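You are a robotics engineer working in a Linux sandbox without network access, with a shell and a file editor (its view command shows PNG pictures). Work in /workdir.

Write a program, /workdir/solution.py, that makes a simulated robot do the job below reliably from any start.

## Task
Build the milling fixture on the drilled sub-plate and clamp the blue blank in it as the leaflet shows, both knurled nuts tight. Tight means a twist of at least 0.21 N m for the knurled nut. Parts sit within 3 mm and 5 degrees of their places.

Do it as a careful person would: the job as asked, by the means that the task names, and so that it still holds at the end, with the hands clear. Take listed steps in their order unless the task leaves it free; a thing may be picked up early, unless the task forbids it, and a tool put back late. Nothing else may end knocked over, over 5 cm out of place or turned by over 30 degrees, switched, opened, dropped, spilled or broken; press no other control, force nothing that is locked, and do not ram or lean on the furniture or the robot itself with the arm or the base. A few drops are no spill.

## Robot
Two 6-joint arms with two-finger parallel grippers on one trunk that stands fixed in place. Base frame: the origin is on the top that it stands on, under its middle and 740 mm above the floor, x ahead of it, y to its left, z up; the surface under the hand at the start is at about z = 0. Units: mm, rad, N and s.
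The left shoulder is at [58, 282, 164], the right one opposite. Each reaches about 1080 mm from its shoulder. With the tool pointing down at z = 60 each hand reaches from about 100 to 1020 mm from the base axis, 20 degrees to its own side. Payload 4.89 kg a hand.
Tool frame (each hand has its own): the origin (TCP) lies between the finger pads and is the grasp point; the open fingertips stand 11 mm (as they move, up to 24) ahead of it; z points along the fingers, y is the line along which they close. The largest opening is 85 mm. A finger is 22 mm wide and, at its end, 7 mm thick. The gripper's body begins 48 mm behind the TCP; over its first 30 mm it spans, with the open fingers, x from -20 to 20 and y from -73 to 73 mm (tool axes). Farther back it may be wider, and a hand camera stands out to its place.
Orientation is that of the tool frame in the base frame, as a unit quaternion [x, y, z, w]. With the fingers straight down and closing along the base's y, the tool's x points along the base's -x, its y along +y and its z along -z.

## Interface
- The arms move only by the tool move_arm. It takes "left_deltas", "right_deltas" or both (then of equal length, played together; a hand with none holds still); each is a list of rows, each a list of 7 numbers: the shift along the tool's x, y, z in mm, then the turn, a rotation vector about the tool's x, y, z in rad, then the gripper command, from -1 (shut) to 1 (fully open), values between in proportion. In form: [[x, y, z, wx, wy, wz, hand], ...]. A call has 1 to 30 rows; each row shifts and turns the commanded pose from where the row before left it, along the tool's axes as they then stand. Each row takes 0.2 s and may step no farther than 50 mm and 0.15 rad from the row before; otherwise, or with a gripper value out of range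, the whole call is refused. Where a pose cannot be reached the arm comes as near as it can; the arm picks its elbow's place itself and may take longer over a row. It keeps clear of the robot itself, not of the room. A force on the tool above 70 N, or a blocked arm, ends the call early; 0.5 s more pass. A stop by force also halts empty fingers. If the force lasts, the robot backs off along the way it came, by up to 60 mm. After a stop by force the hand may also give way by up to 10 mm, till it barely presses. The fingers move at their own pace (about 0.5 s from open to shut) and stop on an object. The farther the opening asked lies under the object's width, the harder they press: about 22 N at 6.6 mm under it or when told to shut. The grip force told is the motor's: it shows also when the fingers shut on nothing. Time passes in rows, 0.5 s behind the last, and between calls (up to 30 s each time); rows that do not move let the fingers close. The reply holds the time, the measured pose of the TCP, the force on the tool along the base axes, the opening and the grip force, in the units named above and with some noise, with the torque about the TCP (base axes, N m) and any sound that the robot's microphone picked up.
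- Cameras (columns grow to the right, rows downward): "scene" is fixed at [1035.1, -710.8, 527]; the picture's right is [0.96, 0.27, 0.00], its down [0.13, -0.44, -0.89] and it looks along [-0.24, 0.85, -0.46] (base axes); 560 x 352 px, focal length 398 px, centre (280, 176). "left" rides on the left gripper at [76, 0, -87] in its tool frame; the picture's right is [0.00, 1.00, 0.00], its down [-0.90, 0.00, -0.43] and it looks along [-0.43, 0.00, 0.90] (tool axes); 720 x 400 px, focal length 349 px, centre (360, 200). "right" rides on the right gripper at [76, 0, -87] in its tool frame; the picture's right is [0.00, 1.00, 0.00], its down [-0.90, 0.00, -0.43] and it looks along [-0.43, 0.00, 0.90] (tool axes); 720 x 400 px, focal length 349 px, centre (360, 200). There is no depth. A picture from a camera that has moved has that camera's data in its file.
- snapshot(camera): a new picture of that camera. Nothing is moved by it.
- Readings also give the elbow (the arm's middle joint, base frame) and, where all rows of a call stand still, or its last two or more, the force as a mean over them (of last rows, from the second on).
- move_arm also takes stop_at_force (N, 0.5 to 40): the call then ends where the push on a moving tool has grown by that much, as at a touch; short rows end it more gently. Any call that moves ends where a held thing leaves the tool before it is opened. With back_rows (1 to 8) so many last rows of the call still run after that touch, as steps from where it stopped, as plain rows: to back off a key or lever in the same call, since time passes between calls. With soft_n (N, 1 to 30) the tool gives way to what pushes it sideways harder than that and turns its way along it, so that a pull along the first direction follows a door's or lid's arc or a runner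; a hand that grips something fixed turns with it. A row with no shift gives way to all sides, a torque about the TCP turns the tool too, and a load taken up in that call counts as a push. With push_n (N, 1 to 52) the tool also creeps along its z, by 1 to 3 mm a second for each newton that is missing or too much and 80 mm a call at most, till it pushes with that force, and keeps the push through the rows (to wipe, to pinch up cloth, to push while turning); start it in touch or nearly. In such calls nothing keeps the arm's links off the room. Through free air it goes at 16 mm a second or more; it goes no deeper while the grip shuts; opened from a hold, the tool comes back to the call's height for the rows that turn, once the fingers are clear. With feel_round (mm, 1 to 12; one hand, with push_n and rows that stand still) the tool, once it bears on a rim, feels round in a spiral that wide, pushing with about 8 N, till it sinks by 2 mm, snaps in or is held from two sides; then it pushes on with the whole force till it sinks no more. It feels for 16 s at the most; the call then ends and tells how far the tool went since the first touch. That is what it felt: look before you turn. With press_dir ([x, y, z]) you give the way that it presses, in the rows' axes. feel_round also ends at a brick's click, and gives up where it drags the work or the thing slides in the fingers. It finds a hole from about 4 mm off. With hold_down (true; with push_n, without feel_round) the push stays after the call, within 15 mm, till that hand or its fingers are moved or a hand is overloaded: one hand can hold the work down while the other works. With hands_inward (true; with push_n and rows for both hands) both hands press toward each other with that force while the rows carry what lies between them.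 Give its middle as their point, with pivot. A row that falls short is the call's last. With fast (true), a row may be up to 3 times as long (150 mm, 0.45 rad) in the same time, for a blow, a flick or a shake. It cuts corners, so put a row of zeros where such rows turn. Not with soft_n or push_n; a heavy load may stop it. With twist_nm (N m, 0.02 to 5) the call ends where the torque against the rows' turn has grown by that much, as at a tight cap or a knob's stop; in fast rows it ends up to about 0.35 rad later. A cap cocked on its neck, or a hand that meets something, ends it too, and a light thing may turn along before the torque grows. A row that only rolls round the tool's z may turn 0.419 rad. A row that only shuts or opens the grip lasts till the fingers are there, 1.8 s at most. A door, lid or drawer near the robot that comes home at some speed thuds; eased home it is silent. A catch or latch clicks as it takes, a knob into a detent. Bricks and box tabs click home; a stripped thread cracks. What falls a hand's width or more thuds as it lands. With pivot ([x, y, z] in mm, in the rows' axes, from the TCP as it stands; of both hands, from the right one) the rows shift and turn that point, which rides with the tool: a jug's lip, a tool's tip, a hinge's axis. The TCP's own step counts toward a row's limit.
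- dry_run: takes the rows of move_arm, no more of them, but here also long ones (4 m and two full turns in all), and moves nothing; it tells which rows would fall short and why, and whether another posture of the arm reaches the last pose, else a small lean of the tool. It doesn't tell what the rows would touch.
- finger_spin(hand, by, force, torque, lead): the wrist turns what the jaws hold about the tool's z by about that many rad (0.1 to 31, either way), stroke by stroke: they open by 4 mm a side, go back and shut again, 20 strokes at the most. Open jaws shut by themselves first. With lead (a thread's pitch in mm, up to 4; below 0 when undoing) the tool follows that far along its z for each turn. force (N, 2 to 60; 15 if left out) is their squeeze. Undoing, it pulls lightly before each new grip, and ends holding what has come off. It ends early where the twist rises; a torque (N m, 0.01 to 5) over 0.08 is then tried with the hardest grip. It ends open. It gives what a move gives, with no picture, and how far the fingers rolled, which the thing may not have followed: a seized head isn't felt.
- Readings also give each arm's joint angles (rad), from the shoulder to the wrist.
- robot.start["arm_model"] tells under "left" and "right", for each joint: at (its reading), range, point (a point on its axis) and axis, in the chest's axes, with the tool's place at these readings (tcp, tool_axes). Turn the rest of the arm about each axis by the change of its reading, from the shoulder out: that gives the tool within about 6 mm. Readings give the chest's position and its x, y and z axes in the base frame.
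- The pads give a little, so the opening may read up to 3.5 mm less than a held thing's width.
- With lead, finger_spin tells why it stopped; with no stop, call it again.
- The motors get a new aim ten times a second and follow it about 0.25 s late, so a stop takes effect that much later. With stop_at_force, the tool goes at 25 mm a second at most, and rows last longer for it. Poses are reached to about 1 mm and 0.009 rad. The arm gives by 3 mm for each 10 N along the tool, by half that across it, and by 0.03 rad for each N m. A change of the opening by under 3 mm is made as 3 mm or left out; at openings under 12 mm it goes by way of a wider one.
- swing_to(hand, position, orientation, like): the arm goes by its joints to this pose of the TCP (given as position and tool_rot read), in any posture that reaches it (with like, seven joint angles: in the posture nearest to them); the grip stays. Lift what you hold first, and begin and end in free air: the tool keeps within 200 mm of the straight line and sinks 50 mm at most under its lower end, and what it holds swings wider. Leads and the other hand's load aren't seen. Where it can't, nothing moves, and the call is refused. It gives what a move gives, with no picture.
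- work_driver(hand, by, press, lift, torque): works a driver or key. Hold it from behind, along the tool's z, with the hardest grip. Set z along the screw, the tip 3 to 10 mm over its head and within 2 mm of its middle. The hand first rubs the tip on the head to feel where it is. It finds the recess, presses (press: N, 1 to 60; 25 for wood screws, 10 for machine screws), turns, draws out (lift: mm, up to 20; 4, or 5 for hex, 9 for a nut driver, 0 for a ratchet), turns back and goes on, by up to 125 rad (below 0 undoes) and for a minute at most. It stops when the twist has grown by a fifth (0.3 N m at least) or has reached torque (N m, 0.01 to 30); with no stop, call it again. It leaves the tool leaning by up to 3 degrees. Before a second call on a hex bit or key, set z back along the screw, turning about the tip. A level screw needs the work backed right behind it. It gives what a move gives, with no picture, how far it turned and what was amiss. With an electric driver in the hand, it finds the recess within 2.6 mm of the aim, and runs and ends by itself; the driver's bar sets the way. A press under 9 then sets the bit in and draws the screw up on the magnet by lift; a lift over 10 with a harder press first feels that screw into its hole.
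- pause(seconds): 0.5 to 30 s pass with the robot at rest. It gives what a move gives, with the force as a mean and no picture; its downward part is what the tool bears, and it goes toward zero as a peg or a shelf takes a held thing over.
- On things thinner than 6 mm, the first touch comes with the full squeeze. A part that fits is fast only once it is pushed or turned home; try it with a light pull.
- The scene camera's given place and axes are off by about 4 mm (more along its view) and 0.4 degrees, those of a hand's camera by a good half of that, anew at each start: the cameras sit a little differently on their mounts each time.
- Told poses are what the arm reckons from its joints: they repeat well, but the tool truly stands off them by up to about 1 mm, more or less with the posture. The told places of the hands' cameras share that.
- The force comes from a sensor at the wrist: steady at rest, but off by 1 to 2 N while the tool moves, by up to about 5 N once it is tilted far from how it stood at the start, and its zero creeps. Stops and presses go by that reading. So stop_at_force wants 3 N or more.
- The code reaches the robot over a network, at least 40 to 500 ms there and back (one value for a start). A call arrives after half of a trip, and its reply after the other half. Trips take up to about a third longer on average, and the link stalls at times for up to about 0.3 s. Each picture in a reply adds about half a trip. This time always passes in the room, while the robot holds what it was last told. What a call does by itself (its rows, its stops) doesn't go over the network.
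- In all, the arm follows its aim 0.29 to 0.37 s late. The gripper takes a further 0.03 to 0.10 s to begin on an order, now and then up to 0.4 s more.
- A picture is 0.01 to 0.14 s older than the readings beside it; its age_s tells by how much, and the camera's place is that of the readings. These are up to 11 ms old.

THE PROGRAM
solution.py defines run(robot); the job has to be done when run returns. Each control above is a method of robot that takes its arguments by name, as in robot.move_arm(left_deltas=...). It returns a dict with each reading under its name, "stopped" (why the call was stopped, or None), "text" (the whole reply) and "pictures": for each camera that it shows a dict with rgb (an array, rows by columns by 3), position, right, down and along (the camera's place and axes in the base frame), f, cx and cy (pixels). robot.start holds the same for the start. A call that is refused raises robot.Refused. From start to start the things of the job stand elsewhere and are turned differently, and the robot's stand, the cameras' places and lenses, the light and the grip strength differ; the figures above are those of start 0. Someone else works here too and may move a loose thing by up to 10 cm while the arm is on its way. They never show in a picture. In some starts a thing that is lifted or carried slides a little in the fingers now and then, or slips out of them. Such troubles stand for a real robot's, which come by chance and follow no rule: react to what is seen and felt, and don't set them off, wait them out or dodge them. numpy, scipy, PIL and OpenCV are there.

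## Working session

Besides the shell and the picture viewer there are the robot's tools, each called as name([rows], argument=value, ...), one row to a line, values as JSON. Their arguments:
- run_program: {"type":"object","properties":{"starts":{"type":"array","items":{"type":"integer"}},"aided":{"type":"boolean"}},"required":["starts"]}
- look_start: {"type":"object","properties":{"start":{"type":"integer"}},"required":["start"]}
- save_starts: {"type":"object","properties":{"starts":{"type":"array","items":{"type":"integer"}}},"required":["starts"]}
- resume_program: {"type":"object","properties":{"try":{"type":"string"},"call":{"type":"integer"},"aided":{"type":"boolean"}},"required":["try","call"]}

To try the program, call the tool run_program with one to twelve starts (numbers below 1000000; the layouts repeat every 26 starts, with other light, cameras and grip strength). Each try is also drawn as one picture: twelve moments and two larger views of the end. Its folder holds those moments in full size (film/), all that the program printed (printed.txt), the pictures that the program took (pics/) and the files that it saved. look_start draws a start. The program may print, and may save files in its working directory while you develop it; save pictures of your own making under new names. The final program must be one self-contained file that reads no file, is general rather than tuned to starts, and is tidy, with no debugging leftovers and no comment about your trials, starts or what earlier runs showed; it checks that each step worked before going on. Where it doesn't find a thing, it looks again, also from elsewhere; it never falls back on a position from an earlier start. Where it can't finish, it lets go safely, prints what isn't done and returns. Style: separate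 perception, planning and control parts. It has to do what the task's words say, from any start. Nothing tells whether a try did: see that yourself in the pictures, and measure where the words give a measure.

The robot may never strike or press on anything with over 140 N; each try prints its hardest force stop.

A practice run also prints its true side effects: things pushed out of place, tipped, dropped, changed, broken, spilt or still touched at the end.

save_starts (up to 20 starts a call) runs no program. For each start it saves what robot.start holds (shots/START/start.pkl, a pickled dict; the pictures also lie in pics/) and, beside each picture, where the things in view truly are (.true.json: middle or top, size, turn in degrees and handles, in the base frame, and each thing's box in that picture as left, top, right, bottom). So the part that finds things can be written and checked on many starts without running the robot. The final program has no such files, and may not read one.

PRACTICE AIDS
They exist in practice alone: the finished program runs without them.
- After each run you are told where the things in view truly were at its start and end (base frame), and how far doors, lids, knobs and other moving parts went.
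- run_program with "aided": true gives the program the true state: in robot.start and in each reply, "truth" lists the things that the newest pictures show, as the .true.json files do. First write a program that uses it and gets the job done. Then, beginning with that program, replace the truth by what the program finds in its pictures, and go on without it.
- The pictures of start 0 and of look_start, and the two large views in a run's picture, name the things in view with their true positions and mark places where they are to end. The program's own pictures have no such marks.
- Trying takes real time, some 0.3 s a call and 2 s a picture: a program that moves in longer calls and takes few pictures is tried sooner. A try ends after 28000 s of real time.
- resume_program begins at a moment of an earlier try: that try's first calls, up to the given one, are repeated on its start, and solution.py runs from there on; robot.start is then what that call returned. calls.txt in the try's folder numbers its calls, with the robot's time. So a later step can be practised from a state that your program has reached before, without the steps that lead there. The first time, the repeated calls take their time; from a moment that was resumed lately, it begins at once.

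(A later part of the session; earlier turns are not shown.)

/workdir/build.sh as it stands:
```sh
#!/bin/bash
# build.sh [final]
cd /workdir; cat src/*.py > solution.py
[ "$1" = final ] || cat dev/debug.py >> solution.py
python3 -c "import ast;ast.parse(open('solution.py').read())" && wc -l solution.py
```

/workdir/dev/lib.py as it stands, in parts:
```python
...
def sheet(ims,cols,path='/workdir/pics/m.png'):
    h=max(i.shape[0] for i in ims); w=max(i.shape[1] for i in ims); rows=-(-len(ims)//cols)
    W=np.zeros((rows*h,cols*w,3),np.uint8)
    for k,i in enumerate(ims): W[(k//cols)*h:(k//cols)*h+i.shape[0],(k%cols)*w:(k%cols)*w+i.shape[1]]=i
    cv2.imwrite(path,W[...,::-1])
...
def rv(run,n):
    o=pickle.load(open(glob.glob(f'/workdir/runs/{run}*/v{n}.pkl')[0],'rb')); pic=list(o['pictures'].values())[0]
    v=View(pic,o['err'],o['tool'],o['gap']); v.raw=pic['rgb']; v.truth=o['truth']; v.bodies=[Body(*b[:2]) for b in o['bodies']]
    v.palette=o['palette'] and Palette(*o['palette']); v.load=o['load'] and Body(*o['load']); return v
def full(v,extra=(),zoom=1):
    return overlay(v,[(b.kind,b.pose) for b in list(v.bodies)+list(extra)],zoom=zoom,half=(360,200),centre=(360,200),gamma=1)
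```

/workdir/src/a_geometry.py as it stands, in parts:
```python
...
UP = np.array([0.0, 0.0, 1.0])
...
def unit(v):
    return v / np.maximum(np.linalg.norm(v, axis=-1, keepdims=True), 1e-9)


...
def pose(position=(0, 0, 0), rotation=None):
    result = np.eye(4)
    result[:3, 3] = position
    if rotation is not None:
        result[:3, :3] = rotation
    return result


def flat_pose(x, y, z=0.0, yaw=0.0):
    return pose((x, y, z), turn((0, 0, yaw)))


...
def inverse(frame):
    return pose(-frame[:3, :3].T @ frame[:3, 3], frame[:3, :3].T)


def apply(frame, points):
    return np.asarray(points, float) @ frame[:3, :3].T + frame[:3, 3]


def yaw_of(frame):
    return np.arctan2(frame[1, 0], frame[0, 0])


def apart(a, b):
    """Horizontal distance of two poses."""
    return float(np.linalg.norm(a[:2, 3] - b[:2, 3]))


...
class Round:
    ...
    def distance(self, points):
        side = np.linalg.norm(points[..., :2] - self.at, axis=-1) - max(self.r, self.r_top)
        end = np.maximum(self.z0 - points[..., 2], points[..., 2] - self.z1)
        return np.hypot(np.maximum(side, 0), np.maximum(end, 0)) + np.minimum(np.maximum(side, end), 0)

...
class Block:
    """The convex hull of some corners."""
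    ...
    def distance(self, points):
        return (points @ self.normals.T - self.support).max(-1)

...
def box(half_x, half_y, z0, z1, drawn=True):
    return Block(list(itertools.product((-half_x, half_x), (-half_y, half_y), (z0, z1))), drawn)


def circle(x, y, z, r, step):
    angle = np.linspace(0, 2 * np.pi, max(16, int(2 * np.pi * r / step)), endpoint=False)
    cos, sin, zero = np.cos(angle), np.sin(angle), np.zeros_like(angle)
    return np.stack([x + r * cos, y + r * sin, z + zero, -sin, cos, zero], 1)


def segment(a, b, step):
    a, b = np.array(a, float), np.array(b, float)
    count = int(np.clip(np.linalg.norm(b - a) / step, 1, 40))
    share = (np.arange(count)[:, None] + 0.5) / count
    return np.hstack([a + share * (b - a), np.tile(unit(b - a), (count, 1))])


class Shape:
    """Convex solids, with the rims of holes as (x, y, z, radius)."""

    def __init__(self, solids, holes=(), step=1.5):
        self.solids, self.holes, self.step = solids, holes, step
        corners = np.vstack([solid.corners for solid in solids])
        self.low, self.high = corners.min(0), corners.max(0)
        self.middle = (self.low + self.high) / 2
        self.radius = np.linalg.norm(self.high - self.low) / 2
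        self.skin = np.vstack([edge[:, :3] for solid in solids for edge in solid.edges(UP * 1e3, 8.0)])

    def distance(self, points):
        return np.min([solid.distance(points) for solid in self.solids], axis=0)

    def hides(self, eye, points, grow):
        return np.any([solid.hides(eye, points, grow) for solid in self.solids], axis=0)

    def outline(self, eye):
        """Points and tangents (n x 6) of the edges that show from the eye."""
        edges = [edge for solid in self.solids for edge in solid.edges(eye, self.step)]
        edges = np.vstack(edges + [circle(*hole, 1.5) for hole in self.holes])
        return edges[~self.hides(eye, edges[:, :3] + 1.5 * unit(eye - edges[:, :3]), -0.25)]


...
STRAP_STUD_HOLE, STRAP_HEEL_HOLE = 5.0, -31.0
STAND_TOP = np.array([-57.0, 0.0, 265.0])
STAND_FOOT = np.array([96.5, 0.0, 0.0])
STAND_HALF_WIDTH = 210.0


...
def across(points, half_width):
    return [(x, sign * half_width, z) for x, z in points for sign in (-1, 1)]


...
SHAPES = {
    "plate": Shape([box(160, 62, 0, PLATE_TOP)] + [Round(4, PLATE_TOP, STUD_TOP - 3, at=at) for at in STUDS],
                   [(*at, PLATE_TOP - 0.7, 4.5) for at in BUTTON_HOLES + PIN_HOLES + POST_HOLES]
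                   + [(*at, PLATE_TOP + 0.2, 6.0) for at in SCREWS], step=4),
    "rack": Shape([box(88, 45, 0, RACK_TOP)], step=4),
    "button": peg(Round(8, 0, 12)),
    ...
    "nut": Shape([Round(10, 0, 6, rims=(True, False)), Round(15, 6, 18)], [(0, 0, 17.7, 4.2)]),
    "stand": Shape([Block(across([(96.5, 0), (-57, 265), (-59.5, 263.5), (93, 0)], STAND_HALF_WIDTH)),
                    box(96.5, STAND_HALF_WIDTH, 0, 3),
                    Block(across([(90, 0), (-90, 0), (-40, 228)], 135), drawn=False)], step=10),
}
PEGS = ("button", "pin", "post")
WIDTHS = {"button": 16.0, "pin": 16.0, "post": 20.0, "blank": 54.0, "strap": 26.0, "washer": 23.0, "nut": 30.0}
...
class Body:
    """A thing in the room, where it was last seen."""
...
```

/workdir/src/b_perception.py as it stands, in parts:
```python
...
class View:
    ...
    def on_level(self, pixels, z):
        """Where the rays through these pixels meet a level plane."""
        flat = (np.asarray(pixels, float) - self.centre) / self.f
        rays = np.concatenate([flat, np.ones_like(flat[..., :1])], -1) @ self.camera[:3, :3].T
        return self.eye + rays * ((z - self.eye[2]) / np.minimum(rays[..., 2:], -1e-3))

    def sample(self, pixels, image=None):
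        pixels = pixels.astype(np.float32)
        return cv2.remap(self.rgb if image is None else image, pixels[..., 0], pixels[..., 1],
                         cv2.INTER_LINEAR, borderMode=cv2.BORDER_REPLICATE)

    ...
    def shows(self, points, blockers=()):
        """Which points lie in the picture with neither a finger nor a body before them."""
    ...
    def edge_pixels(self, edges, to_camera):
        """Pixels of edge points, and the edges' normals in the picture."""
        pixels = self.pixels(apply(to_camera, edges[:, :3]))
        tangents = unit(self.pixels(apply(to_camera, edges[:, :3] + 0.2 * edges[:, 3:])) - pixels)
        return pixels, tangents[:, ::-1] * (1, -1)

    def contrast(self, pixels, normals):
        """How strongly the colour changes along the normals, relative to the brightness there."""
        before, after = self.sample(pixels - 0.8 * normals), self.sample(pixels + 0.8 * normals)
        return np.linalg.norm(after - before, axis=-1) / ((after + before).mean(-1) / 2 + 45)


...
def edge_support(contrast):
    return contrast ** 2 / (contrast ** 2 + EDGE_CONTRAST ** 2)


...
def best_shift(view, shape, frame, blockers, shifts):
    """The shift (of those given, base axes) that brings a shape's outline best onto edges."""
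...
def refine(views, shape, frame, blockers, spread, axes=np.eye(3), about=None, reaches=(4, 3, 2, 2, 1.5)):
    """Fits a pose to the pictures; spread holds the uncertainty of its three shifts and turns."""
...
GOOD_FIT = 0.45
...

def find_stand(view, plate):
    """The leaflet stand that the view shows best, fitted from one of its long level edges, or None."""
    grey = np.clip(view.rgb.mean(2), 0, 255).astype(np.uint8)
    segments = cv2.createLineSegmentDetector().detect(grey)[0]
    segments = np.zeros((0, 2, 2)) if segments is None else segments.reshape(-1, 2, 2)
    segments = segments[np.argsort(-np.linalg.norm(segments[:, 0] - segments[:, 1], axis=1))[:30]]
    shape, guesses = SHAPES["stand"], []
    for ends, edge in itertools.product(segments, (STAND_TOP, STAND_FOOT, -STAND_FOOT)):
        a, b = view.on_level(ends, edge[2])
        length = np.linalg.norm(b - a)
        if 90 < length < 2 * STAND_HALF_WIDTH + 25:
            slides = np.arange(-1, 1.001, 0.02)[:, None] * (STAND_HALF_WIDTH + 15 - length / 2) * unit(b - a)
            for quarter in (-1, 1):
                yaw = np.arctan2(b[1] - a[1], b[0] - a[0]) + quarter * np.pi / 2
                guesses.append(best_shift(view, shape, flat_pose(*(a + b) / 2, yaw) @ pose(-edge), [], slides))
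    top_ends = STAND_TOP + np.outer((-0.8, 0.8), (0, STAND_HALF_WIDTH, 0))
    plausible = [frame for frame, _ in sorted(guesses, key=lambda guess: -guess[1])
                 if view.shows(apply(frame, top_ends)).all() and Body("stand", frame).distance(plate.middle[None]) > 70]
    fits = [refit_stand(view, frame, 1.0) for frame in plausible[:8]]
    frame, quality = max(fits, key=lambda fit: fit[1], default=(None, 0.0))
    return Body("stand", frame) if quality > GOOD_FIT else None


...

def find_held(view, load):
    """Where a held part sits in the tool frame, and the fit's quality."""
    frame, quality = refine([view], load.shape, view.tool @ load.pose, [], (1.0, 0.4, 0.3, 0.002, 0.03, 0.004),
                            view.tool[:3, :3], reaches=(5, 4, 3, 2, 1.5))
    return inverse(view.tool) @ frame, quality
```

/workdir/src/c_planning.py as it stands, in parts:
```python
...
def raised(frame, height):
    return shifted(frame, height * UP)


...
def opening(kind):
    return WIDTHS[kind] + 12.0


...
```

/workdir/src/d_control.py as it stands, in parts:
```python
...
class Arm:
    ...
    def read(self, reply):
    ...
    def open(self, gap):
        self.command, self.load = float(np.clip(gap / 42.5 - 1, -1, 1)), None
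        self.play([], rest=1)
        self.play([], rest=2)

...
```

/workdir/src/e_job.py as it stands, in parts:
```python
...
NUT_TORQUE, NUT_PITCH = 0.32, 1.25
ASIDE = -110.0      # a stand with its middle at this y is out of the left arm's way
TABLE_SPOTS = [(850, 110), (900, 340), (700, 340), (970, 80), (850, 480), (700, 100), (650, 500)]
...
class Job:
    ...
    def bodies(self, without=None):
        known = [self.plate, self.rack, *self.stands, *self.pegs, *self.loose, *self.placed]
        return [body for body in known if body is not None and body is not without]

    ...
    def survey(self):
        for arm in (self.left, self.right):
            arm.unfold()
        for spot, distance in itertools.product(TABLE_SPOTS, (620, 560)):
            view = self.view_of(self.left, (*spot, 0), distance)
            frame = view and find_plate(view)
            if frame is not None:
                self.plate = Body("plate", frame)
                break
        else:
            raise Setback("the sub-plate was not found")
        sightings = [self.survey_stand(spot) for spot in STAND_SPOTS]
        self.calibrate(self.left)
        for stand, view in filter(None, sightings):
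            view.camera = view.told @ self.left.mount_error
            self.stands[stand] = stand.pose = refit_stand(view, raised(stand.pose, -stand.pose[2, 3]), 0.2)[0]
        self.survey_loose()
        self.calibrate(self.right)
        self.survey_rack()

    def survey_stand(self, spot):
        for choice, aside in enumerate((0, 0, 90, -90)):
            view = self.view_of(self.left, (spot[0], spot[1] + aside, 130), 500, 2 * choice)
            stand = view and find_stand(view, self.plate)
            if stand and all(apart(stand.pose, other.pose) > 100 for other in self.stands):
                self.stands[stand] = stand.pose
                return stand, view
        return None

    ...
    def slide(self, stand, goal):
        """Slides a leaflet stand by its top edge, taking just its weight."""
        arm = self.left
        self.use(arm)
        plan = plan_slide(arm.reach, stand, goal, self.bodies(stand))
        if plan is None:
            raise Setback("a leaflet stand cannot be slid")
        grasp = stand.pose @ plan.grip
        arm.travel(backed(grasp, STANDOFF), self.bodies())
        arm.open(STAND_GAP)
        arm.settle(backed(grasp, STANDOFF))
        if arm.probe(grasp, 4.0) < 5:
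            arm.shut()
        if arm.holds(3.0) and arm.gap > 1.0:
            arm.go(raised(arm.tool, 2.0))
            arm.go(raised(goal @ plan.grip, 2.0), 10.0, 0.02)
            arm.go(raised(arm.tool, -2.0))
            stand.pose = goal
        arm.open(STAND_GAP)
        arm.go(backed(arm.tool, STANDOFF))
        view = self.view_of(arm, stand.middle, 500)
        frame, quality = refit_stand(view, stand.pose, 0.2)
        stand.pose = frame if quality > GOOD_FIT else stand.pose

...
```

View /workdir/pics/m.png

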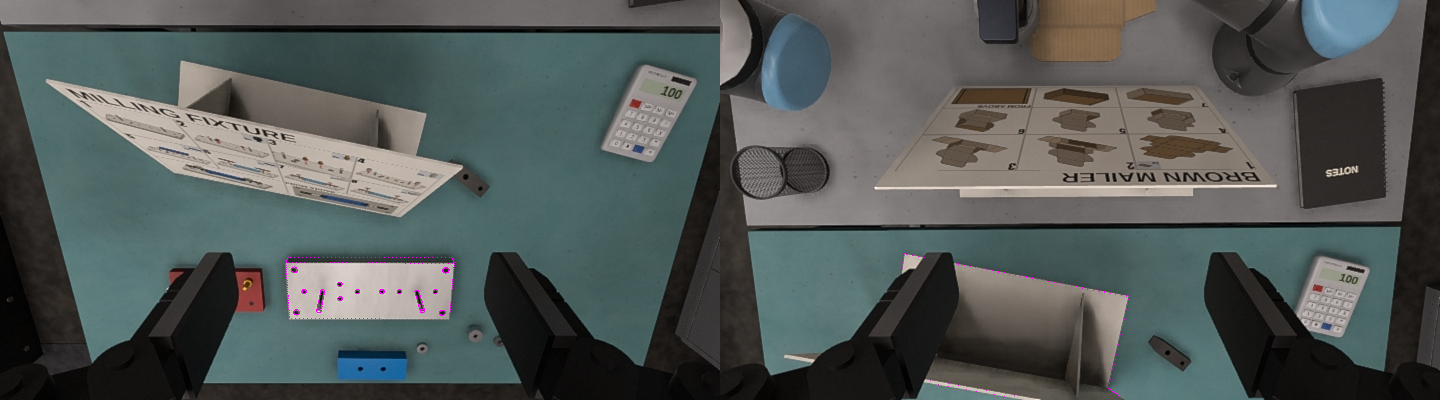

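```bash
cd /workdir && python3 - <<'E'
import re
p='src/a_geometry.py'; s=open(p).read()
s=s.replace('''STAND_TOP = np.array([-57.0, 0.0, 265.0])
STAND_FOOT = np.array([96.5, 0.0, 0.0])
STAND_HALF_WIDTH = 210.0
''','''STAND_TOP, STAND_FOOT, STAND_HEEL = np.array([(-55.5, 0.0, 264.5), (98.0, 0.0, 0.0), (-97.3, 0.0, 2.0)])
STAND_SIDE = np.array([0.0, 214.0, 0.0])
STAND_LINES = ([(edge - STAND_SIDE, edge + STAND_SIDE) for edge in (STAND_TOP, STAND_FOOT, STAND_HEEL)]
               + [(STAND_FOOT + side, end + side) for end in (STAND_TOP, STAND_HEEL)
                  for side in (STAND_SIDE, -STAND_SIDE)])
''')
s=s.replace('''    """Convex solids, with the rims of holes as (x, y, z, radius)."""

    def __init__(self, solids, holes=(), step=1.5):
        self.solids, self.holes, self.step = solids, holes, step
        corners = np.vstack([solid.corners for solid in solids])
''','''    """Convex solids, with the rims of holes as (x, y, z, radius) and further lines as pairs of ends."""

    def __init__(self, solids, holes=(), lines=(), step=1.5):
        self.solids, self.step = solids, step
        self.marks = [circle(*hole, 1.5) for hole in holes] + [segment(*line, step) for line in lines]
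        corners = np.vstack([solid.corners for solid in solids])
''')
s=s.replace('''        self.skin = np.vstack([edge[:, :3] for solid in solids for edge in solid.edges(UP * 1e3, 8.0)])
''','''        self.skin = np.vstack([edge for solid in solids for edge in solid.edges(UP * 1e3, 8.0)]
                              + [segment(*line, 8.0) for line in lines])[:, :3]
''')
s=s.replace('''        edges = [edge for solid in self.solids for edge in solid.edges(eye, self.step)]
        edges = np.vstack(edges + [circle(*hole, 1.5) for hole in self.holes])
''','''        edges = np.vstack([edge for solid in self.solids for edge in solid.edges(eye, self.step)] + self.marks)
''')
s=s.replace('''    "stand": Shape([Block(across([(96.5, 0), (-57, 265), (-59.5, 263.5), (93, 0)], STAND_HALF_WIDTH)),
                    box(96.5, STAND_HALF_WIDTH, 0, 3),
                    Block(across([(90, 0), (-90, 0), (-40, 228)], 135), drawn=False)], step=10),''','''    "stand": Shape([Block(across([(98, 0), (-54.3, 265), (-56.7, 263.6), (95, 0)], 214), drawn=False),
                    box(96, 214, 0, 2, drawn=False),
                    Block(across([(90, 0), (-90, 0), (-40, 228)], 135), drawn=False)], lines=STAND_LINES, step=10),''')
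open(p,'w').write(s)
p='src/b_perception.py'; s=open(p).read()
a=s.index('def find_stand(view, plate):'); b=s.index('def find_held(')
s=s[:a]+'''def stand_quality(view, frame):
    """How well a leaflet stand's lines lie on edges, be they faint; the weaker lines count most."""
    shares = []
    for line in STAND_LINES:
        edges = segment(*line, 8.0)
        edges = edges[view.shows(apply(frame, edges[:, :3]), [Body("stand", frame)])]
        if len(edges) > 5:
            pixels, normals = view.edge_pixels(edges, inverse(view.camera) @ frame)
            spots = pixels[None] + np.arange(-1.5, 1.6, 0.5)[:, None, None] * normals
            change = np.linalg.norm(np.median(view.sample(spots + normals) - view.sample(spots - normals), axis=1), axis=1)
            steady = edge_support(2.5 * change.max() / (view.sample(spots).mean() + 45))
            shares.append(min(steady, edge_support(2.5 * view.contrast(spots, normals[None]).max(0)).mean()))
    return float(np.mean(sorted(shares)[:3])) if len(shares) >= 4 else 0.0


def refit_stand(view, frame):
    for _ in range(2):
        frame = refine([view], SHAPES["stand"], frame, [], (8, 8, 0.05, 0, 0, 0.03), reaches=(5, 4, 3, 2))[0]
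    return frame, stand_quality(view, frame)


def find_stand(view, others):
    """The leaflet stand that the view shows best, fitted from one of its long level edges, or None."""
    grey = np.clip(view.rgb.mean(2), 0, 255).astype(np.uint8)
    segments = cv2.createLineSegmentDetector().detect(grey)[0]
    segments = np.zeros((0, 2, 2)) if segments is None else segments.reshape(-1, 2, 2)
    segments = segments[np.argsort(-np.linalg.norm(segments[:, 0] - segments[:, 1], axis=1))[:30]]
    shape, guesses = SHAPES["stand"], []
    for ends, edge in itertools.product(segments, (STAND_TOP, STAND_FOOT, STAND_HEEL)):
        a, b = view.on_level(ends, edge[2])
        spare = STAND_SIDE[1] + 15 - np.linalg.norm(b - a) / 2
        for quarter in (-1, 1) if 0 < spare < 185 else ():
            yaw = np.arctan2(b[1] - a[1], b[0] - a[0]) + quarter * np.pi / 2
            slides = np.linspace(-spare, spare, 101)[:, None] * unit(b - a)
            guesses.append(best_shift(view, shape, flat_pose(*(a + b) / 2, yaw) @ pose(-edge), [], slides))
    plausible = [frame for frame, _ in sorted(guesses, key=lambda guess: -guess[1])
                 if view.shows(apply(frame, STAND_TOP + np.outer((-0.8, 0.8), STAND_SIDE))).all()
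                 and all(other.distance(apply(frame, shape.skin)).min() > 5 for other in others)]
    fits = [refit_stand(view, frame) for frame in plausible[:12]]
    frame, quality = max(fits, key=lambda fit: fit[1], default=(None, 0.0))
    return Body("stand", frame) if quality > GOOD_FIT else None


'''+s[b:]
open(p,'w').write(s)
E
cat > dev/t13.py <<'E'
exec(open('/workdir/dev/lib.py').read())
ims=[]
_rs=refit_stand
for run in sys.argv[1:]:
    known=[]
    for n in (2,3):
        v=rv(run,n); t=time.time(); log=[]
        def refit_stand(view,frame):
            r=_rs(view,frame); log.append(r); return r
        s=find_stand(v,[v.bodies[0]]+known)
        if s: known.append(s)
        log.sort(key=lambda r:-r[1])
        print(run,n,[(*f[:2,3].round().tolist(),round(np.degrees(yaw_of(f))),round(q,2)) for f,q in log[:7]],round(time.time()-t,1),[(t['centre'],t['yaw']) for t in v.truth if t['name']=='leaflet'])
        v.bodies=[]; ims.append(full(v,[s] if s else []))
sheet(ims,2)
E
python3 dev/t13.py 013 015 017
```

```text
013 2 [(549.0, 125.0, -6, 0.99), (549.0, 125.0, -6, 0.99), (549.0, 125.0, -6, 0.99), (512.0, 97.0, -6, 0.23), (626.0, 99.0, -7, 0.16), (534.0, 116.0, -5, 0.07), (356.0, 145.0, 174, 0.07)] 0.7 [([547.0, 125.0, 133.0], 83.0)]
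013 3 [(215.0, 106.0, -180, 0.74), (215.0, 106.0, -180, 0.73), (214.0, 105.0, -180, 0.67), (214.0, 105.0, -180, 0.67), (214.0, 105.0, -180, 0.67), (224.0, 115.0, 179, 0.58), (197.0, 261.0, -180, 0.16)] 0.7 [([214.0, 110.0, 133.0], -90.0)]
015 2 [(561.0, 112.0, 1, 0.99), (561.0, 112.0, 1, 0.99), (561.0, 112.0, 1, 0.99), (561.0, 112.0, 1, 0.99), (520.0, 169.0, 1, 0.3), (634.0, 55.0, 1, 0.25), (449.0, 104.0, -179, 0.2)] 0.7 [([565.0, 113.0, 133.0], 91.0)]
015 3 [(209.0, 109.0, -180, 0.9), (209.0, 109.0, -180, 0.9), (209.0, 109.0, -180, 0.9), (209.0, 109.0, -180, 0.9), (210.0, 108.0, -179, 0.9), (210.0, 108.0, 0, 0.16), (210.0, 108.0, 0, 0.15)] 0.8 [([214.0, 110.0, 133.0], -90.0)]
017 2 [(548.0, -23.0, -12, 0.99), (548.0, -23.0, -12, 0.99), (548.0, -23.0, -12, 0.99), (548.0, -23.0, -12, 0.99), (548.0, -23.0, -12, 0.99), (540.0, -22.0, -15, 0.25), (397.0, 12.0, 168, 0.06)] 0.7 []
017 3 [(212.0, 106.0, -180, 0.81), (212.0, 106.0, -180, 0.81), (212.0, 107.0, 180, 0.8), (212.0, 106.0, 180, 0.77), (198.0, 301.0, 180, 0.16), (192.0, 252.0, 180, 0.11), (191.0, 121.0, 0, 0.11)] 0.8 [([214.0, 110.0, 133.0], -90.0)]
```

View /workdir/pics/m.png

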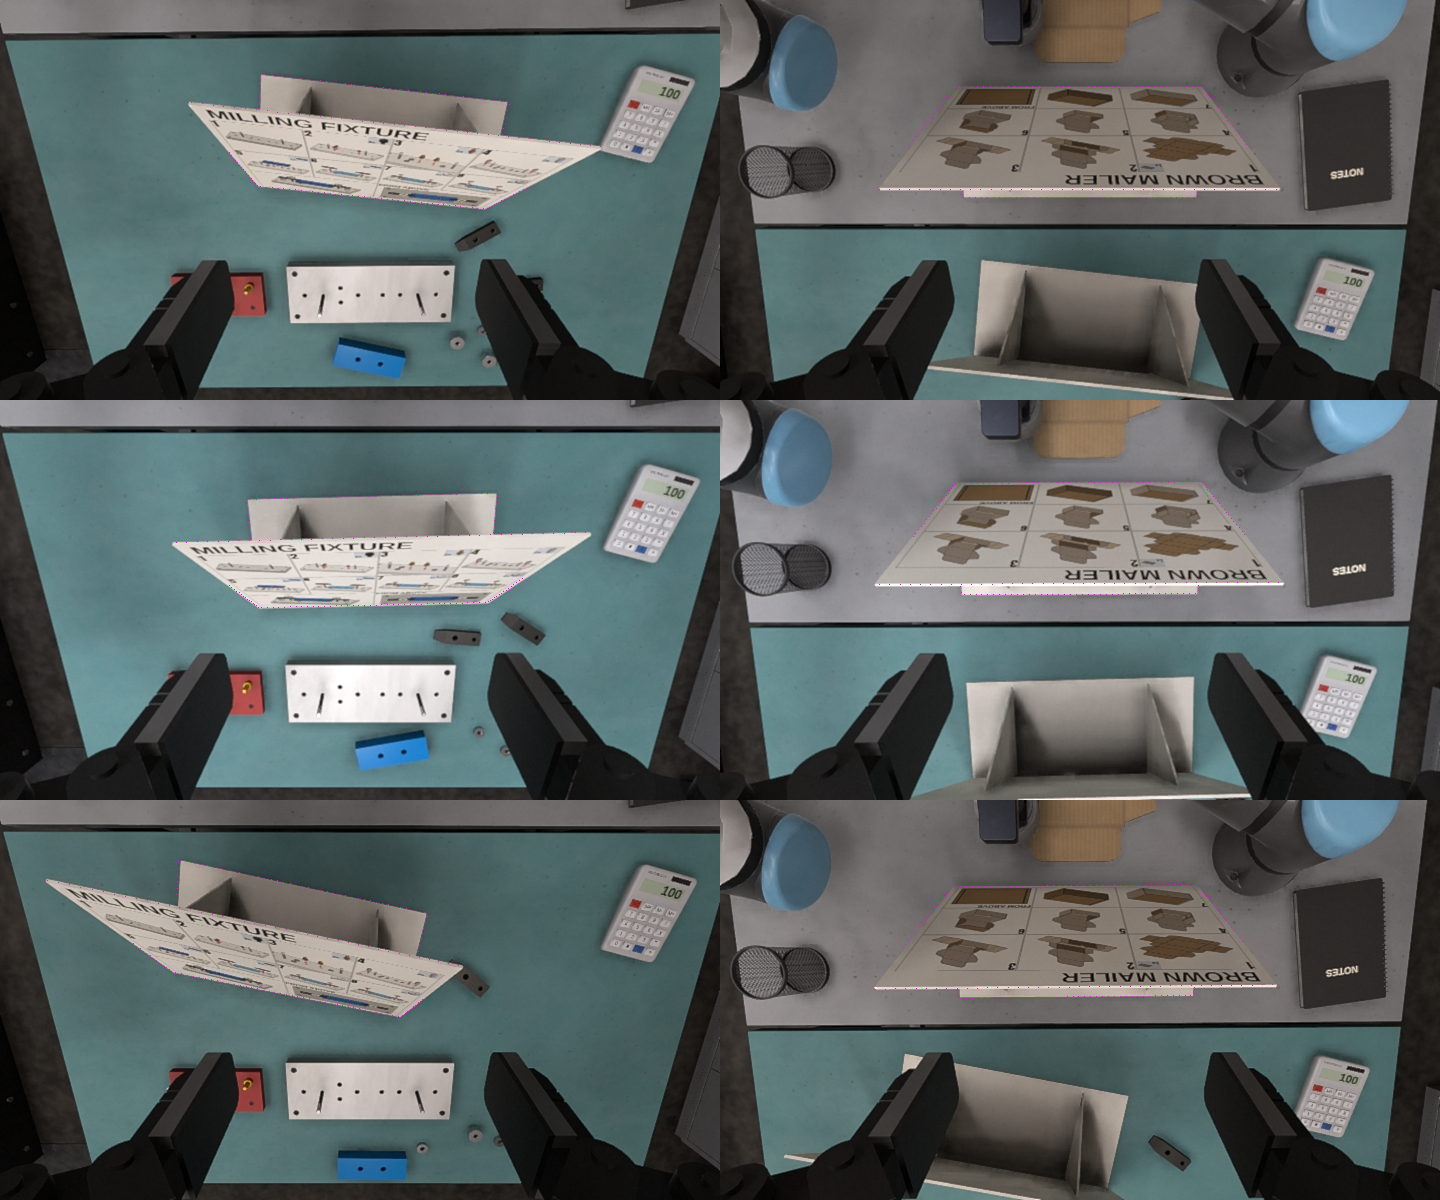

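```bash
cd /workdir && python3 - <<'E'
exec(open('/workdir/dev/lib.py').read())
for run in ('013','015','017'):
    v=rv(run,3); print(v.eye, v.on_level([(115,170),(90,148),(90,194),(583,100),(585,208),(370,62),(280,42)],0).round().tolist())
    print([(t['name'],t['centre']) for t in v.truth])
E
cat runs/015_start27/printed.txt | tail -5
```

```text
[233.9 109.6 630. ] [[266.0, -333.0, 0.0], [226.0, -374.0, 0.0], [309.0, -382.0, 0.0], [140.0, 499.0, 0.0], [331.0, 519.0, 0.0], [77.0, 126.0, 0.0], [45.0, -29.0, 0.0]]
[('heel post', [815.0, -256.0, 34.0]), ('heel post', [815.0, -212.0, 34.0]), ('locating pin', [815.0, -168.0, 26.0]), ('locating pin', [815.0, -124.0, 26.0]), ('rest button', [865.0, -256.0, 18.0]), ('rest button', [865.0, -212.0, 18.0]), ('rest button', [865.0, -168.0, 18.0]), ('milling blank', [993.0, 107.0, 12.0]), ('strap clamp', [723.0, 313.0, 6.0]), ('thick washer', [933.0, 344.0, 4.0]), ('strap clamp', [828.0, 408.0, 6.0]), ('thick washer', [930.0, 389.0, 4.0]), ('knurled nut', [1000.0, 360.0, 9.0]), ('knurled nut', [953.0, 289.0, 9.0]), ('leaflet', [214.0, 110.0, 133.0])]
[233.7 110.5 629.2] [[264.0, -330.0, 0.0], [224.0, -371.0, 0.0], [307.0, -379.0, 0.0], [142.0, 501.0, 0.0], [333.0, 521.0, 0.0], [78.0, 128.0, 0.0], [45.0, -26.0, 0.0]]
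[('heel post', [815.0, -256.0, 34.0]), ('heel post', [815.0, -212.0, 34.0]), ('locating pin', [815.0, -168.0, 26.0]), ('locating pin', [815.0, -124.0, 26.0]), ('rest button', [865.0, -256.0, 18.0]), ('rest button', [865.0, -212.0, 18.0]), ('rest button', [865.0, -168.0, 18.0]), ('milling blank', [973.0, 156.0, 12.0]), ('strap clamp', [706.0, 395.0, 6.0]), ('thick washer', [934.0, 335.0, 4.0]), ('strap clamp', [723.0, 273.0, 6.0]), ('thick washer', [981.0, 397.0, 4.0]), ('knurled nut', [825.0, 389.0, 9.0]), ('knurled nut', [829.0, 442.0, 9.0]), ('leaflet', [214.0, 110.0, 133.0])]
[234.6 110.3 630.3] [[259.0, -324.0, 0.0], [220.0, -364.0, 0.0], [302.0, -373.0, 0.0], [141.0, 509.0, 0.0], [334.0, 527.0, 0.0], [76.0, 134.0, 0.0], [42.0, -21.0, 0.0]]
[('heel post', [815.0, -256.0, 34.0]), ('heel post', [815.0, -212.0, 34.0]), ('locating pin', [815.0, -168.0, 26.0]), ('locating pin', [815.0, -124.0, 26.0]), ('rest button', [865.0, -256.0, 18.0]), ('rest button', [865.0, -212.0, 18.0]), ('rest button', [865.0, -168.0, 18.0]), ('milling blank', [1019.0, 117.0, 12.0]), ('strap clamp', [611.0, 284.0, 6.0]), ('thick washer', [981.0, 224.0, 4.0]), ('strap clamp', [816.0, 387.0, 6.0]), ('thick washer', [964.0, 386.0, 4.0]), ('knurled nut', [942.0, 329.0, 9.0]), ('knurled nut', [983.0, 442.0, 9.0]), ('leaflet', [214.0, 110.0, 133.0])]
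Not done: the blank does not go home
```

```bash
cd /workdir && python3 - <<'E'
p='src/e_job.py'; s=open(p).read()
s=s.replace("ASIDE = -110.0 ","ASIDE = -95.0 ")
s=s.replace("refit_stand(view, raised(stand.pose, -stand.pose[2, 3]), 0.2)[0]","refit_stand(view, stand.pose)[0]")
s=s.replace('''            stand = view and find_stand(view, self.plate)
            if stand and all(apart(stand.pose, other.pose) > 100 for other in self.stands):
''','''            stand = view and find_stand(view, self.bodies())
            if stand:
''')
s=s.replace("refit_stand(view, stand.pose, 0.2)","refit_stand(view, stand.pose)")
open(p,'w').write(s)
p='src/c_planning.py'; s=open(p).read()
s=s.replace("return WIDTHS[kind] + 12.0","return WIDTHS[kind] + (9.0 if kind in PEGS else 12.0)")
open(p,'w').write(s)
E
sed -i 's/-110/-95/' dev/t9.py dev/t12.py; python3 dev/t9.py 0 2 8 10; ./build.sh
```

```text
layout 0
  button (58.0, 0.0) R m4.7 lean14 yaw -60>-120 [57. 97.][52. 25.] | L m4.4 lean21 yaw 135>-120 [72. 24.][119.  28.]
  button (-58.0, 16.0) R m4.8 lean14 yaw -60>180 [ 65. 115.][40. 27.]
  button (-58.0, -16.0) R NONE | L m3.8 lean21 yaw 135>135 [72. 24.][72. 24.]
  pin (24.0, 0.0) R m4.1 lean35 yaw -60>-120 [ 68. 109.][84. 26.]
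  pin (-24.0, 0.0) R m4.6 lean21 yaw 75>-105 [64. 57.][61. 28.]
  post (128.0, 0.0) R m5.8 lean0 yaw 0>60 [132. 102.][42. 33.] | L m3.8 lean21 yaw -165>120 [91. 11.][183.  29.]
  post (-128.0, 0.0) R m5.8 lean0 yaw 0>60 [143. 124.][42. 33.]
  blank [993. 107.] 75 NONE
  strap [723. 313.] -59 m5.7 lean0 yaw -59>-90 [253. 116.][107.  94.]
  strap [828. 408.] -83 m5.1 lean0 yaw 97>-90 [153. 177.][32. 18.]
  washer [933. 344.] 153 m5.6 lean0 yaw 3>-15 [ 44. 120.][34. 26.]
  washer [930. 389.] 177 m6.0 lean0 yaw 12>-0 [ 50. 161.][101.  92.]
  nut [1000.  360.] -153 m4.7 lean-14 yaw 12>-15 [ 39. 114.][96. 46.]
  nut [953. 289.] 158 m5.3 lean0 yaw -7>-0 [17. 83.][99. 98.]
  time 3.9
layout 2
  button (58.0, 0.0) R m4.7 lean14 yaw -60>-120 [57. 44.][52. 25.] | L m4.4 lean21 yaw 135>-120 [72. 24.][119.  28.]
  button (-58.0, -16.0) R NONE | L m3.8 lean21 yaw 135>135 [72. 24.][72. 24.]
  post (128.0, 0.0) R m5.8 lean0 yaw 0>60 [132.  44.][42. 33.] | L m3.8 lean21 yaw -165>120 [91. 10.][183.  29.]
  blank [1019.  117.] 89 NONE
  strap [611. 284.] -127 m5.7 lean0 yaw 53>90 [236. 106.][107.  99.]
  strap [816. 387.] -85 m5.1 lean0 yaw 95>-90 [165. 167.][32. 18.]
  washer [981. 224.] 170 m4.7 lean14 yaw 140>75 [35. 81.][47. 45.]
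  washer [964. 386.] 155 m5.3 lean-7 yaw 5>-0 [ 48. 145.][134.  84.]
  nut [942. 329.] -172 m5.3 lean-7 yaw 8>-15 [ 65. 117.][64. 47.]
  nut [983. 442.] -144 m5.2 lean-7 yaw 6>-0 [ 29. 153.][131.  89.]
  time 5.0
layout 8
  button (58.0, 0.0) R m4.7 lean14 yaw -60>-120 [57. 97.][52. 25.] | L m4.3 lean21 yaw 135>-120 [72. 18.][119.  28.]
  button (-58.0, -16.0) R NONE | L m3.7 lean21 yaw 135>135 [72. 18.][72. 18.]
  post (128.0, 0.0) R m5.8 lean0 yaw 0>60 [132. 117.][42. 33.] | L m3.7 lean21 yaw -165>120 [91. 11.][183.  23.]
  blank [1001.   38.] 80 NONE
  strap [740. 361.] -105 m5.7 lean0 yaw 75>90 [237. 122.][107.  85.]
  strap [823. 364.] -102 m5.1 lean0 yaw 78>-90 [155. 122.][32. 18.]
  washer [886. 357.] -150 m5.6 lean0 yaw 0>-15 [ 92. 121.][34. 26.]
  washer [941. 423.] 165 m5.9 lean0 yaw 15>-0 [ 39. 159.][101.  84.]
  nut [942. 314.] -177 m5.3 lean-7 yaw 3>-15 [ 64. 114.][64. 48.]
  nut [988. 400.] -177 m5.1 lean-7 yaw 3>-0 [ 24. 151.][131.  79.]
  time 4.7
layout 10
  button (58.0, 0.0) R m4.7 lean14 yaw -60>-120 [57. 73.][52. 25.] | L m4.1 lean14 yaw 120>-120 [97. 11.][114.  20.]
  button (-58.0, -16.0) R NONE | L NONE
  post (128.0, 0.0) R m5.8 lean0 yaw 0>60 [132.  41.][42. 33.] | L m3.6 lean21 yaw 105>120 [91.  9.][183.  23.]
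  blank [967.  17.] 92 NONE
  strap [753. 384.] -104 m5.7 lean0 yaw 76>90 [226. 170.][107.  80.]
  strap [815. 335.] -90 m5.1 lean0 yaw 90>-90 [162. 119.][32. 18.]
  washer [927. 302.] 149 m5.6 lean0 yaw -1>-15 [ 45. 108.][34. 26.]
  washer [858. 356.] 157 m6.0 lean0 yaw 7>-0 [120. 121.][101.  79.]
  nut [979. 287.] -150 m5.1 lean-7 yaw 0>-15 [ 23. 101.][64. 48.]
  nut [859. 464.] -178 m6.0 lean0 yaw 17>-0 [120. 181.][99. 85.]
  time 4.9
1476 solution.py
```

run_program(starts=[27,28], aided=true)

```text
start 27: the program ran to its end; ended at 238 s after 120 calls; force stops 0; side effects: none; picture: runs/018_start27/film.png
truly, at the start (base frame, mm): heel post middle [815.0, -256.0, 34.0], turned -180.0 degrees; heel post middle [815.0, -212.0, 34.0], turned -180.0 degrees; locating pin middle [815.0, -168.0, 26.0], turned -180.0 degrees; locating pin middle [815.0, -124.0, 26.0], turned -180.0 degrees; rest button middle [865.0, -256.0, 18.0], turned -180.0 degrees; rest button middle [865.0, -212.0, 18.0], turned -180.0 degrees; rest button middle [865.0, -168.0, 18.0], turned -180.0 degrees; milling blank middle [973.0, 156.0, 12.0], turned 102.0 degrees; strap clamp middle [706.0, 395.0, 6.0], turned 58.0 degrees; thick washer middle [934.0, 335.0, 4.0], turned 163.0 degrees; strap clamp middle [723.0, 273.0, 6.0], turned 85.0 degrees; thick washer middle [981.0, 397.0, 4.0], turned 173.0 degrees; knurled nut middle [825.0, 389.0, 9.0], turned 167.0 degrees; knurled nut middle [829.0, 442.0, 9.0], turned -173.0 degrees; leaflet middle [565.0, 113.0, 133.0], turned 91.0 degrees
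truly, at the end (base frame, mm): heel post middle [815.0, -256.0, 34.0], turned -180.0 degrees; heel post middle [815.0, -212.0, 34.0], turned -180.0 degrees; locating pin middle [815.0, -168.0, 26.0], turned -180.0 degrees; locating pin middle [815.0, -124.0, 26.0], turned -180.0 degrees; rest button middle [865.0, -256.0, 18.0], turned -180.0 degrees; rest button middle [819.0, 52.0, 24.0], turned 58.0 degrees; rest button middle [835.0, 168.0, 24.0], turned 121.0 degrees; milling blank middle [973.0, 156.0, 12.0], turned 102.0 degrees; strap clamp middle [706.0, 395.0, 6.0], turned 58.0 degrees; thick washer middle [934.0, 335.0, 4.0], turned 163.0 degrees; strap clamp middle [723.0, 273.0, 6.0], turned 85.0 degrees; thick washer middle [981.0, 397.0, 4.0], turned 173.0 degrees; knurled nut middle [825.0, 389.0, 9.0], turned 167.0 degrees; knurled nut middle [829.0, 442.0, 9.0], turned -173.0 degrees; leaflet middle [565.0, 113.0, 133.0], turned 91.0 degrees
Not done: no hand can take the button to its hole

start 28: the program ran to its end; ended at 264 s after 122 calls; force stops 0; side effects: none; picture: runs/018_start28/film.png
truly, at the start (base frame, mm): heel post middle [815.0, -256.0, 34.0], turned -180.0 degrees; heel post middle [815.0, -212.0, 34.0], turned -180.0 degrees; locating pin middle [815.0, -168.0, 26.0], turned -180.0 degrees; locating pin middle [815.0, -124.0, 26.0], turned -180.0 degrees; rest button middle [865.0, -256.0, 18.0], turned -180.0 degrees; rest button middle [865.0, -212.0, 18.0], turned -180.0 degrees; rest button middle [865.0, -168.0, 18.0], turned -180.0 degrees; milling blank middle [1019.0, 117.0, 12.0], turned 89.0 degrees; strap clamp middle [611.0, 284.0, 6.0], turned 53.0 degrees; thick washer middle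 [981.0, 224.0, 4.0], turned 170.0 degrees; strap clamp middle [816.0, 387.0, 6.0], turned 95.0 degrees; thick washer middle [964.0, 386.0, 4.0], turned 155.0 degrees; knurled nut middle [942.0, 329.0, 9.0], turned -172.0 degrees; knurled nut middle [983.0, 442.0, 9.0], turned -144.0 degrees; leaflet middle [550.0, -20.0, 133.0], turned 78.0 degrees
truly, at the end (base frame, mm): heel post middle [815.0, -256.0, 34.0], turned -180.0 degrees; heel post middle [815.0, -212.0, 34.0], turned -180.0 degrees; locating pin middle [815.0, -168.0, 26.0], turned -180.0 degrees; locating pin middle [815.0, -124.0, 26.0], turned -180.0 degrees; rest button middle [865.0, -256.0, 18.0], turned -180.0 degrees; rest button middle [819.0, 52.0, 24.0], turned 61.0 degrees; rest button middle [835.0, 168.0, 24.0], turned 136.0 degrees; milling blank middle [1019.0, 117.0, 12.0], turned 89.0 degrees; strap clamp middle [611.0, 284.0, 6.0], turned 53.0 degrees; thick washer middle [981.0, 224.0, 4.0], turned 170.0 degrees; strap clamp middle [816.0, 387.0, 6.0], turned 95.0 degrees; thick washer middle [964.0, 386.0, 4.0], turned 155.0 degrees; knurled nut middle [942.0, 329.0, 9.0], turned -172.0 degrees; knurled nut middle [983.0, 442.0, 9.0], turned -144.0 degrees; leaflet middle [550.0, -20.0, 133.0], turned 78.0 degrees
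Not done: no hand can take the button to its hole
```

```bash
cd /workdir && sed -i 's/BUTTON_HOLES = .*/BUTTON_HOLES = [(58.0, 0.0), (-58.0, -16.0), (-58.0, 16.0)]/' src/a_geometry.py && python3 dev/t9.py 0 1 10 | grep -v "strap\|washer\|nut"; dev/lg 018_start27 | tail -12; ./build.sh
```

```text
layout 0
  button (58.0, 0.0) R m4.8 lean14 yaw -60>180 [57. 97.][40. 27.] | L m5.0 lean-7 yaw -15>45 [105.  27.][116.  23.]
  button (-58.0, -16.0) R m4.7 lean14 yaw -60>-120 [ 65. 115.][52. 25.]
  button (-58.0, 16.0) R m4.8 lean14 yaw -45>180 [ 56. 168.][40. 27.]
  pin (24.0, 0.0) R m4.1 lean35 yaw -60>-120 [ 68. 109.][84. 26.]
  pin (-24.0, 0.0) R m4.6 lean21 yaw 75>-105 [64. 57.][61. 28.]
  post (128.0, 0.0) R m5.8 lean0 yaw 0>60 [132. 102.][42. 33.] | L m3.8 lean21 yaw -165>120 [91. 11.][183.  29.]
  post (-128.0, 0.0) R m5.8 lean0 yaw 0>60 [143. 124.][42. 33.]
  blank [993. 107.] 75 NONE
  time 3.8
layout 1
  button (58.0, 0.0) R m4.8 lean14 yaw -60>180 [57. 97.][40. 27.] | L m5.0 lean-7 yaw -15>45 [105.  27.][116.  23.]
  post (128.0, 0.0) R m5.8 lean0 yaw 0>60 [132.  83.][42. 33.] | L m3.8 lean21 yaw -165>120 [91. 11.][183.  29.]
  blank [973. 156.] 102 m4.1 lean28 yaw 102>90 [24. 85.][122.  83.]
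  time 3.5
layout 10
  button (58.0, 0.0) R m4.7 lean14 yaw -60>-75 [57. 73.][40. 27.] | L m4.8 lean-7 yaw -15>45 [105.  18.][116.  23.]
  post (128.0, 0.0) R m5.8 lean0 yaw 0>60 [132.  41.][42. 33.] | L m3.6 lean21 yaw 105>120 [91.  9.][183.  23.]
  blank [967.  17.] 92 NONE
  time 3.6
[92 168] {'saf': 5.0} [832.9, 166.1, 51.7] f [0.5, -0.9, 1.5] tq [0.1, 0.0, 0.02] gap 16.1 STOP 10 
[96 173] locate v21 button [834.6 167.3 24. ]y30.2 => ([834.3 168.9 24. ]y30.2 0.59) TRUTH [835.0, 168.0, 24.0] y121.0 t0 z[12.0, 36.0] 
[96 173] > pick right button[864.7 -212.3 18. ]y90.3 [-3.7 -2.1 28. ]y30.0t14.0
[101 184] locate v22 button [864.7 -212.3 18. ]y90.3 => ([864.5 -212.5 18. ]y90.3 0.81) TRUTH [865.0, -212.0, 18.0] y-180.0 t0 z[6.0, 30.0] 
[103 190] {'saf': 6.0} [866.6, -215.5, 46.1] f [-0.7, 0.4, 0.4] tq [-0.07, -0.1, -0.01] gap 24.5
[107 195] > put right [818.9 51.3 24. ]y-29.8
[112 210] find_held v23 button[-2.5 -0. 28.7]y30.8t14.0 => ([-2. -0.6 28.8]y30.8t14.6 0.67) world [819.4 50.3 48.3]y-29.7t0.3TRUTH [819.0, 51.0, 49.0] y60.0 t2 z[36.0, 61.0] 
[114 213] line_up right [818.9 51.3 24. ]y-29.8 12.00 => [813.8 50.8 52.2]y0.1t14.6 
[115 215] {'saf': 5.0} [813.4, 52.2, 61.5] f [2.0, 3.0, -1.6] tq [0.1, -0.18, 0.02] gap 16.1 STOP 7 
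[116 233] {'push_n': 10.0, 'feel_round': 4.0} [813.7, 52.2, 52.1] f [5.4, 6.2, -0.3] tq [0.14, -0.31, 0.04] gap 16.1 went: [0.3, 0.2, 0.1]
[120 238] locate v24 button [818.9 51.3 24. ]y-29.8 => ([819.1 51.4 24. ]y-29.8 0.77) TRUTH [819.0, 52.0, 24.0] y58.0 t0 z[12.0, 36.0] 
[120 238] END cpu 12
1476 solution.py
```

run_program(starts=[27,28], aided=true)

```text
start 27: the program ran to its end; ended at 1307 s after 522 calls; force stops 0; side effects: none; picture: runs/019_start27/film.png
truly, at the start (base frame, mm): heel post middle [815.0, -256.0, 34.0], turned -180.0 degrees; heel post middle [815.0, -212.0, 34.0], turned -180.0 degrees; locating pin middle [815.0, -168.0, 26.0], turned -180.0 degrees; locating pin middle [815.0, -124.0, 26.0], turned -180.0 degrees; rest button middle [865.0, -256.0, 18.0], turned -180.0 degrees; rest button middle [865.0, -212.0, 18.0], turned -180.0 degrees; rest button middle [865.0, -168.0, 18.0], turned -180.0 degrees; milling blank middle [973.0, 156.0, 12.0], turned 102.0 degrees; strap clamp middle [706.0, 395.0, 6.0], turned 58.0 degrees; thick washer middle [934.0, 335.0, 4.0], turned 163.0 degrees; strap clamp middle [723.0, 273.0, 6.0], turned 85.0 degrees; thick washer middle [981.0, 397.0, 4.0], turned 173.0 degrees; knurled nut middle [825.0, 389.0, 9.0], turned 167.0 degrees; knurled nut middle [829.0, 442.0, 9.0], turned -173.0 degrees; leaflet middle [565.0, 113.0, 133.0], turned 91.0 degrees
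truly, at the end (base frame, mm): heel post middle [835.0, -18.0, 40.0], turned -120.0 degrees; heel post middle [835.0, 238.0, 40.0], turned 164.0 degrees; milling blank middle [834.0, 110.0, 48.0], turned 90.0 degrees; strap clamp middle [835.0, 207.0, 66.0], turned 90.0 degrees; thick washer middle [836.0, 18.0, 76.0], turned 149.0 degrees; strap clamp middle [835.0, 13.0, 66.0], turned -91.0 degrees; thick washer middle [835.0, 202.0, 76.0], turned 172.0 degrees; knurled nut middle [835.0, 18.0, 89.0], turned 96.0 degrees; knurled nut middle [835.0, 202.0, 89.0], turned 128.0 degrees
truly, parts that move: brown mailer tuck flap turns from 90 (shut) to 0 (open) degrees: -0 at the start, -0 to -0 on the way, -0 at the end

start 28: the program ran to its end; ended at 184 s after 90 calls; force stops 0; side effects: none; picture: runs/019_start28/film.png
truly, at the start (base frame, mm): heel post middle [815.0, -256.0, 34.0], turned -180.0 degrees; heel post middle [815.0, -212.0, 34.0], turned -180.0 degrees; locating pin middle [815.0, -168.0, 26.0], turned -180.0 degrees; locating pin middle [815.0, -124.0, 26.0], turned -180.0 degrees; rest button middle [865.0, -256.0, 18.0], turned -180.0 degrees; rest button middle [865.0, -212.0, 18.0], turned -180.0 degrees; rest button middle [865.0, -168.0, 18.0], turned -180.0 degrees; milling blank middle [1019.0, 117.0, 12.0], turned 89.0 degrees; strap clamp middle [611.0, 284.0, 6.0], turned 53.0 degrees; thick washer middle [981.0, 224.0, 4.0], turned 170.0 degrees; strap clamp middle [816.0, 387.0, 6.0], turned 95.0 degrees; thick washer middle [964.0, 386.0, 4.0], turned 155.0 degrees; knurled nut middle [942.0, 329.0, 9.0], turned -172.0 degrees; knurled nut middle [983.0, 442.0, 9.0], turned -144.0 degrees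; leaflet middle [550.0, -20.0, 133.0], turned 78.0 degrees
truly, at the end (base frame, mm): heel post middle [815.0, -256.0, 34.0], turned -180.0 degrees; heel post middle [815.0, -212.0, 34.0], turned -180.0 degrees; locating pin middle [815.0, -168.0, 26.0], turned -180.0 degrees; locating pin middle [815.0, -124.0, 26.0], turned -180.0 degrees; rest button middle [865.0, -256.0, 18.0], turned -180.0 degrees; rest button middle [865.0, -212.0, 18.0], turned -180.0 degrees; rest button middle [862.0, 76.0, 32.0], turned 150.0 degrees; milling blank middle [1019.0, 117.0, 12.0], turned 89.0 degrees; strap clamp middle [611.0, 284.0, 6.0], turned 53.0 degrees; thick washer middle [981.0, 224.0, 4.0], turned 170.0 degrees; strap clamp middle [816.0, 387.0, 6.0], turned 95.0 degrees; thick washer middle [964.0, 386.0, 4.0], turned 155.0 degrees; knurled nut middle [942.0, 329.0, 9.0], turned -172.0 degrees; knurled nut middle [983.0, 442.0, 9.0], turned -144.0 degrees; leaflet middle [550.0, -20.0, 133.0], turned 78.0 degrees
Not done: the left arm was stopped on its way: stopped in row 7 (left hand): the held thing left the tool; the commanded pose is now the measured one
```

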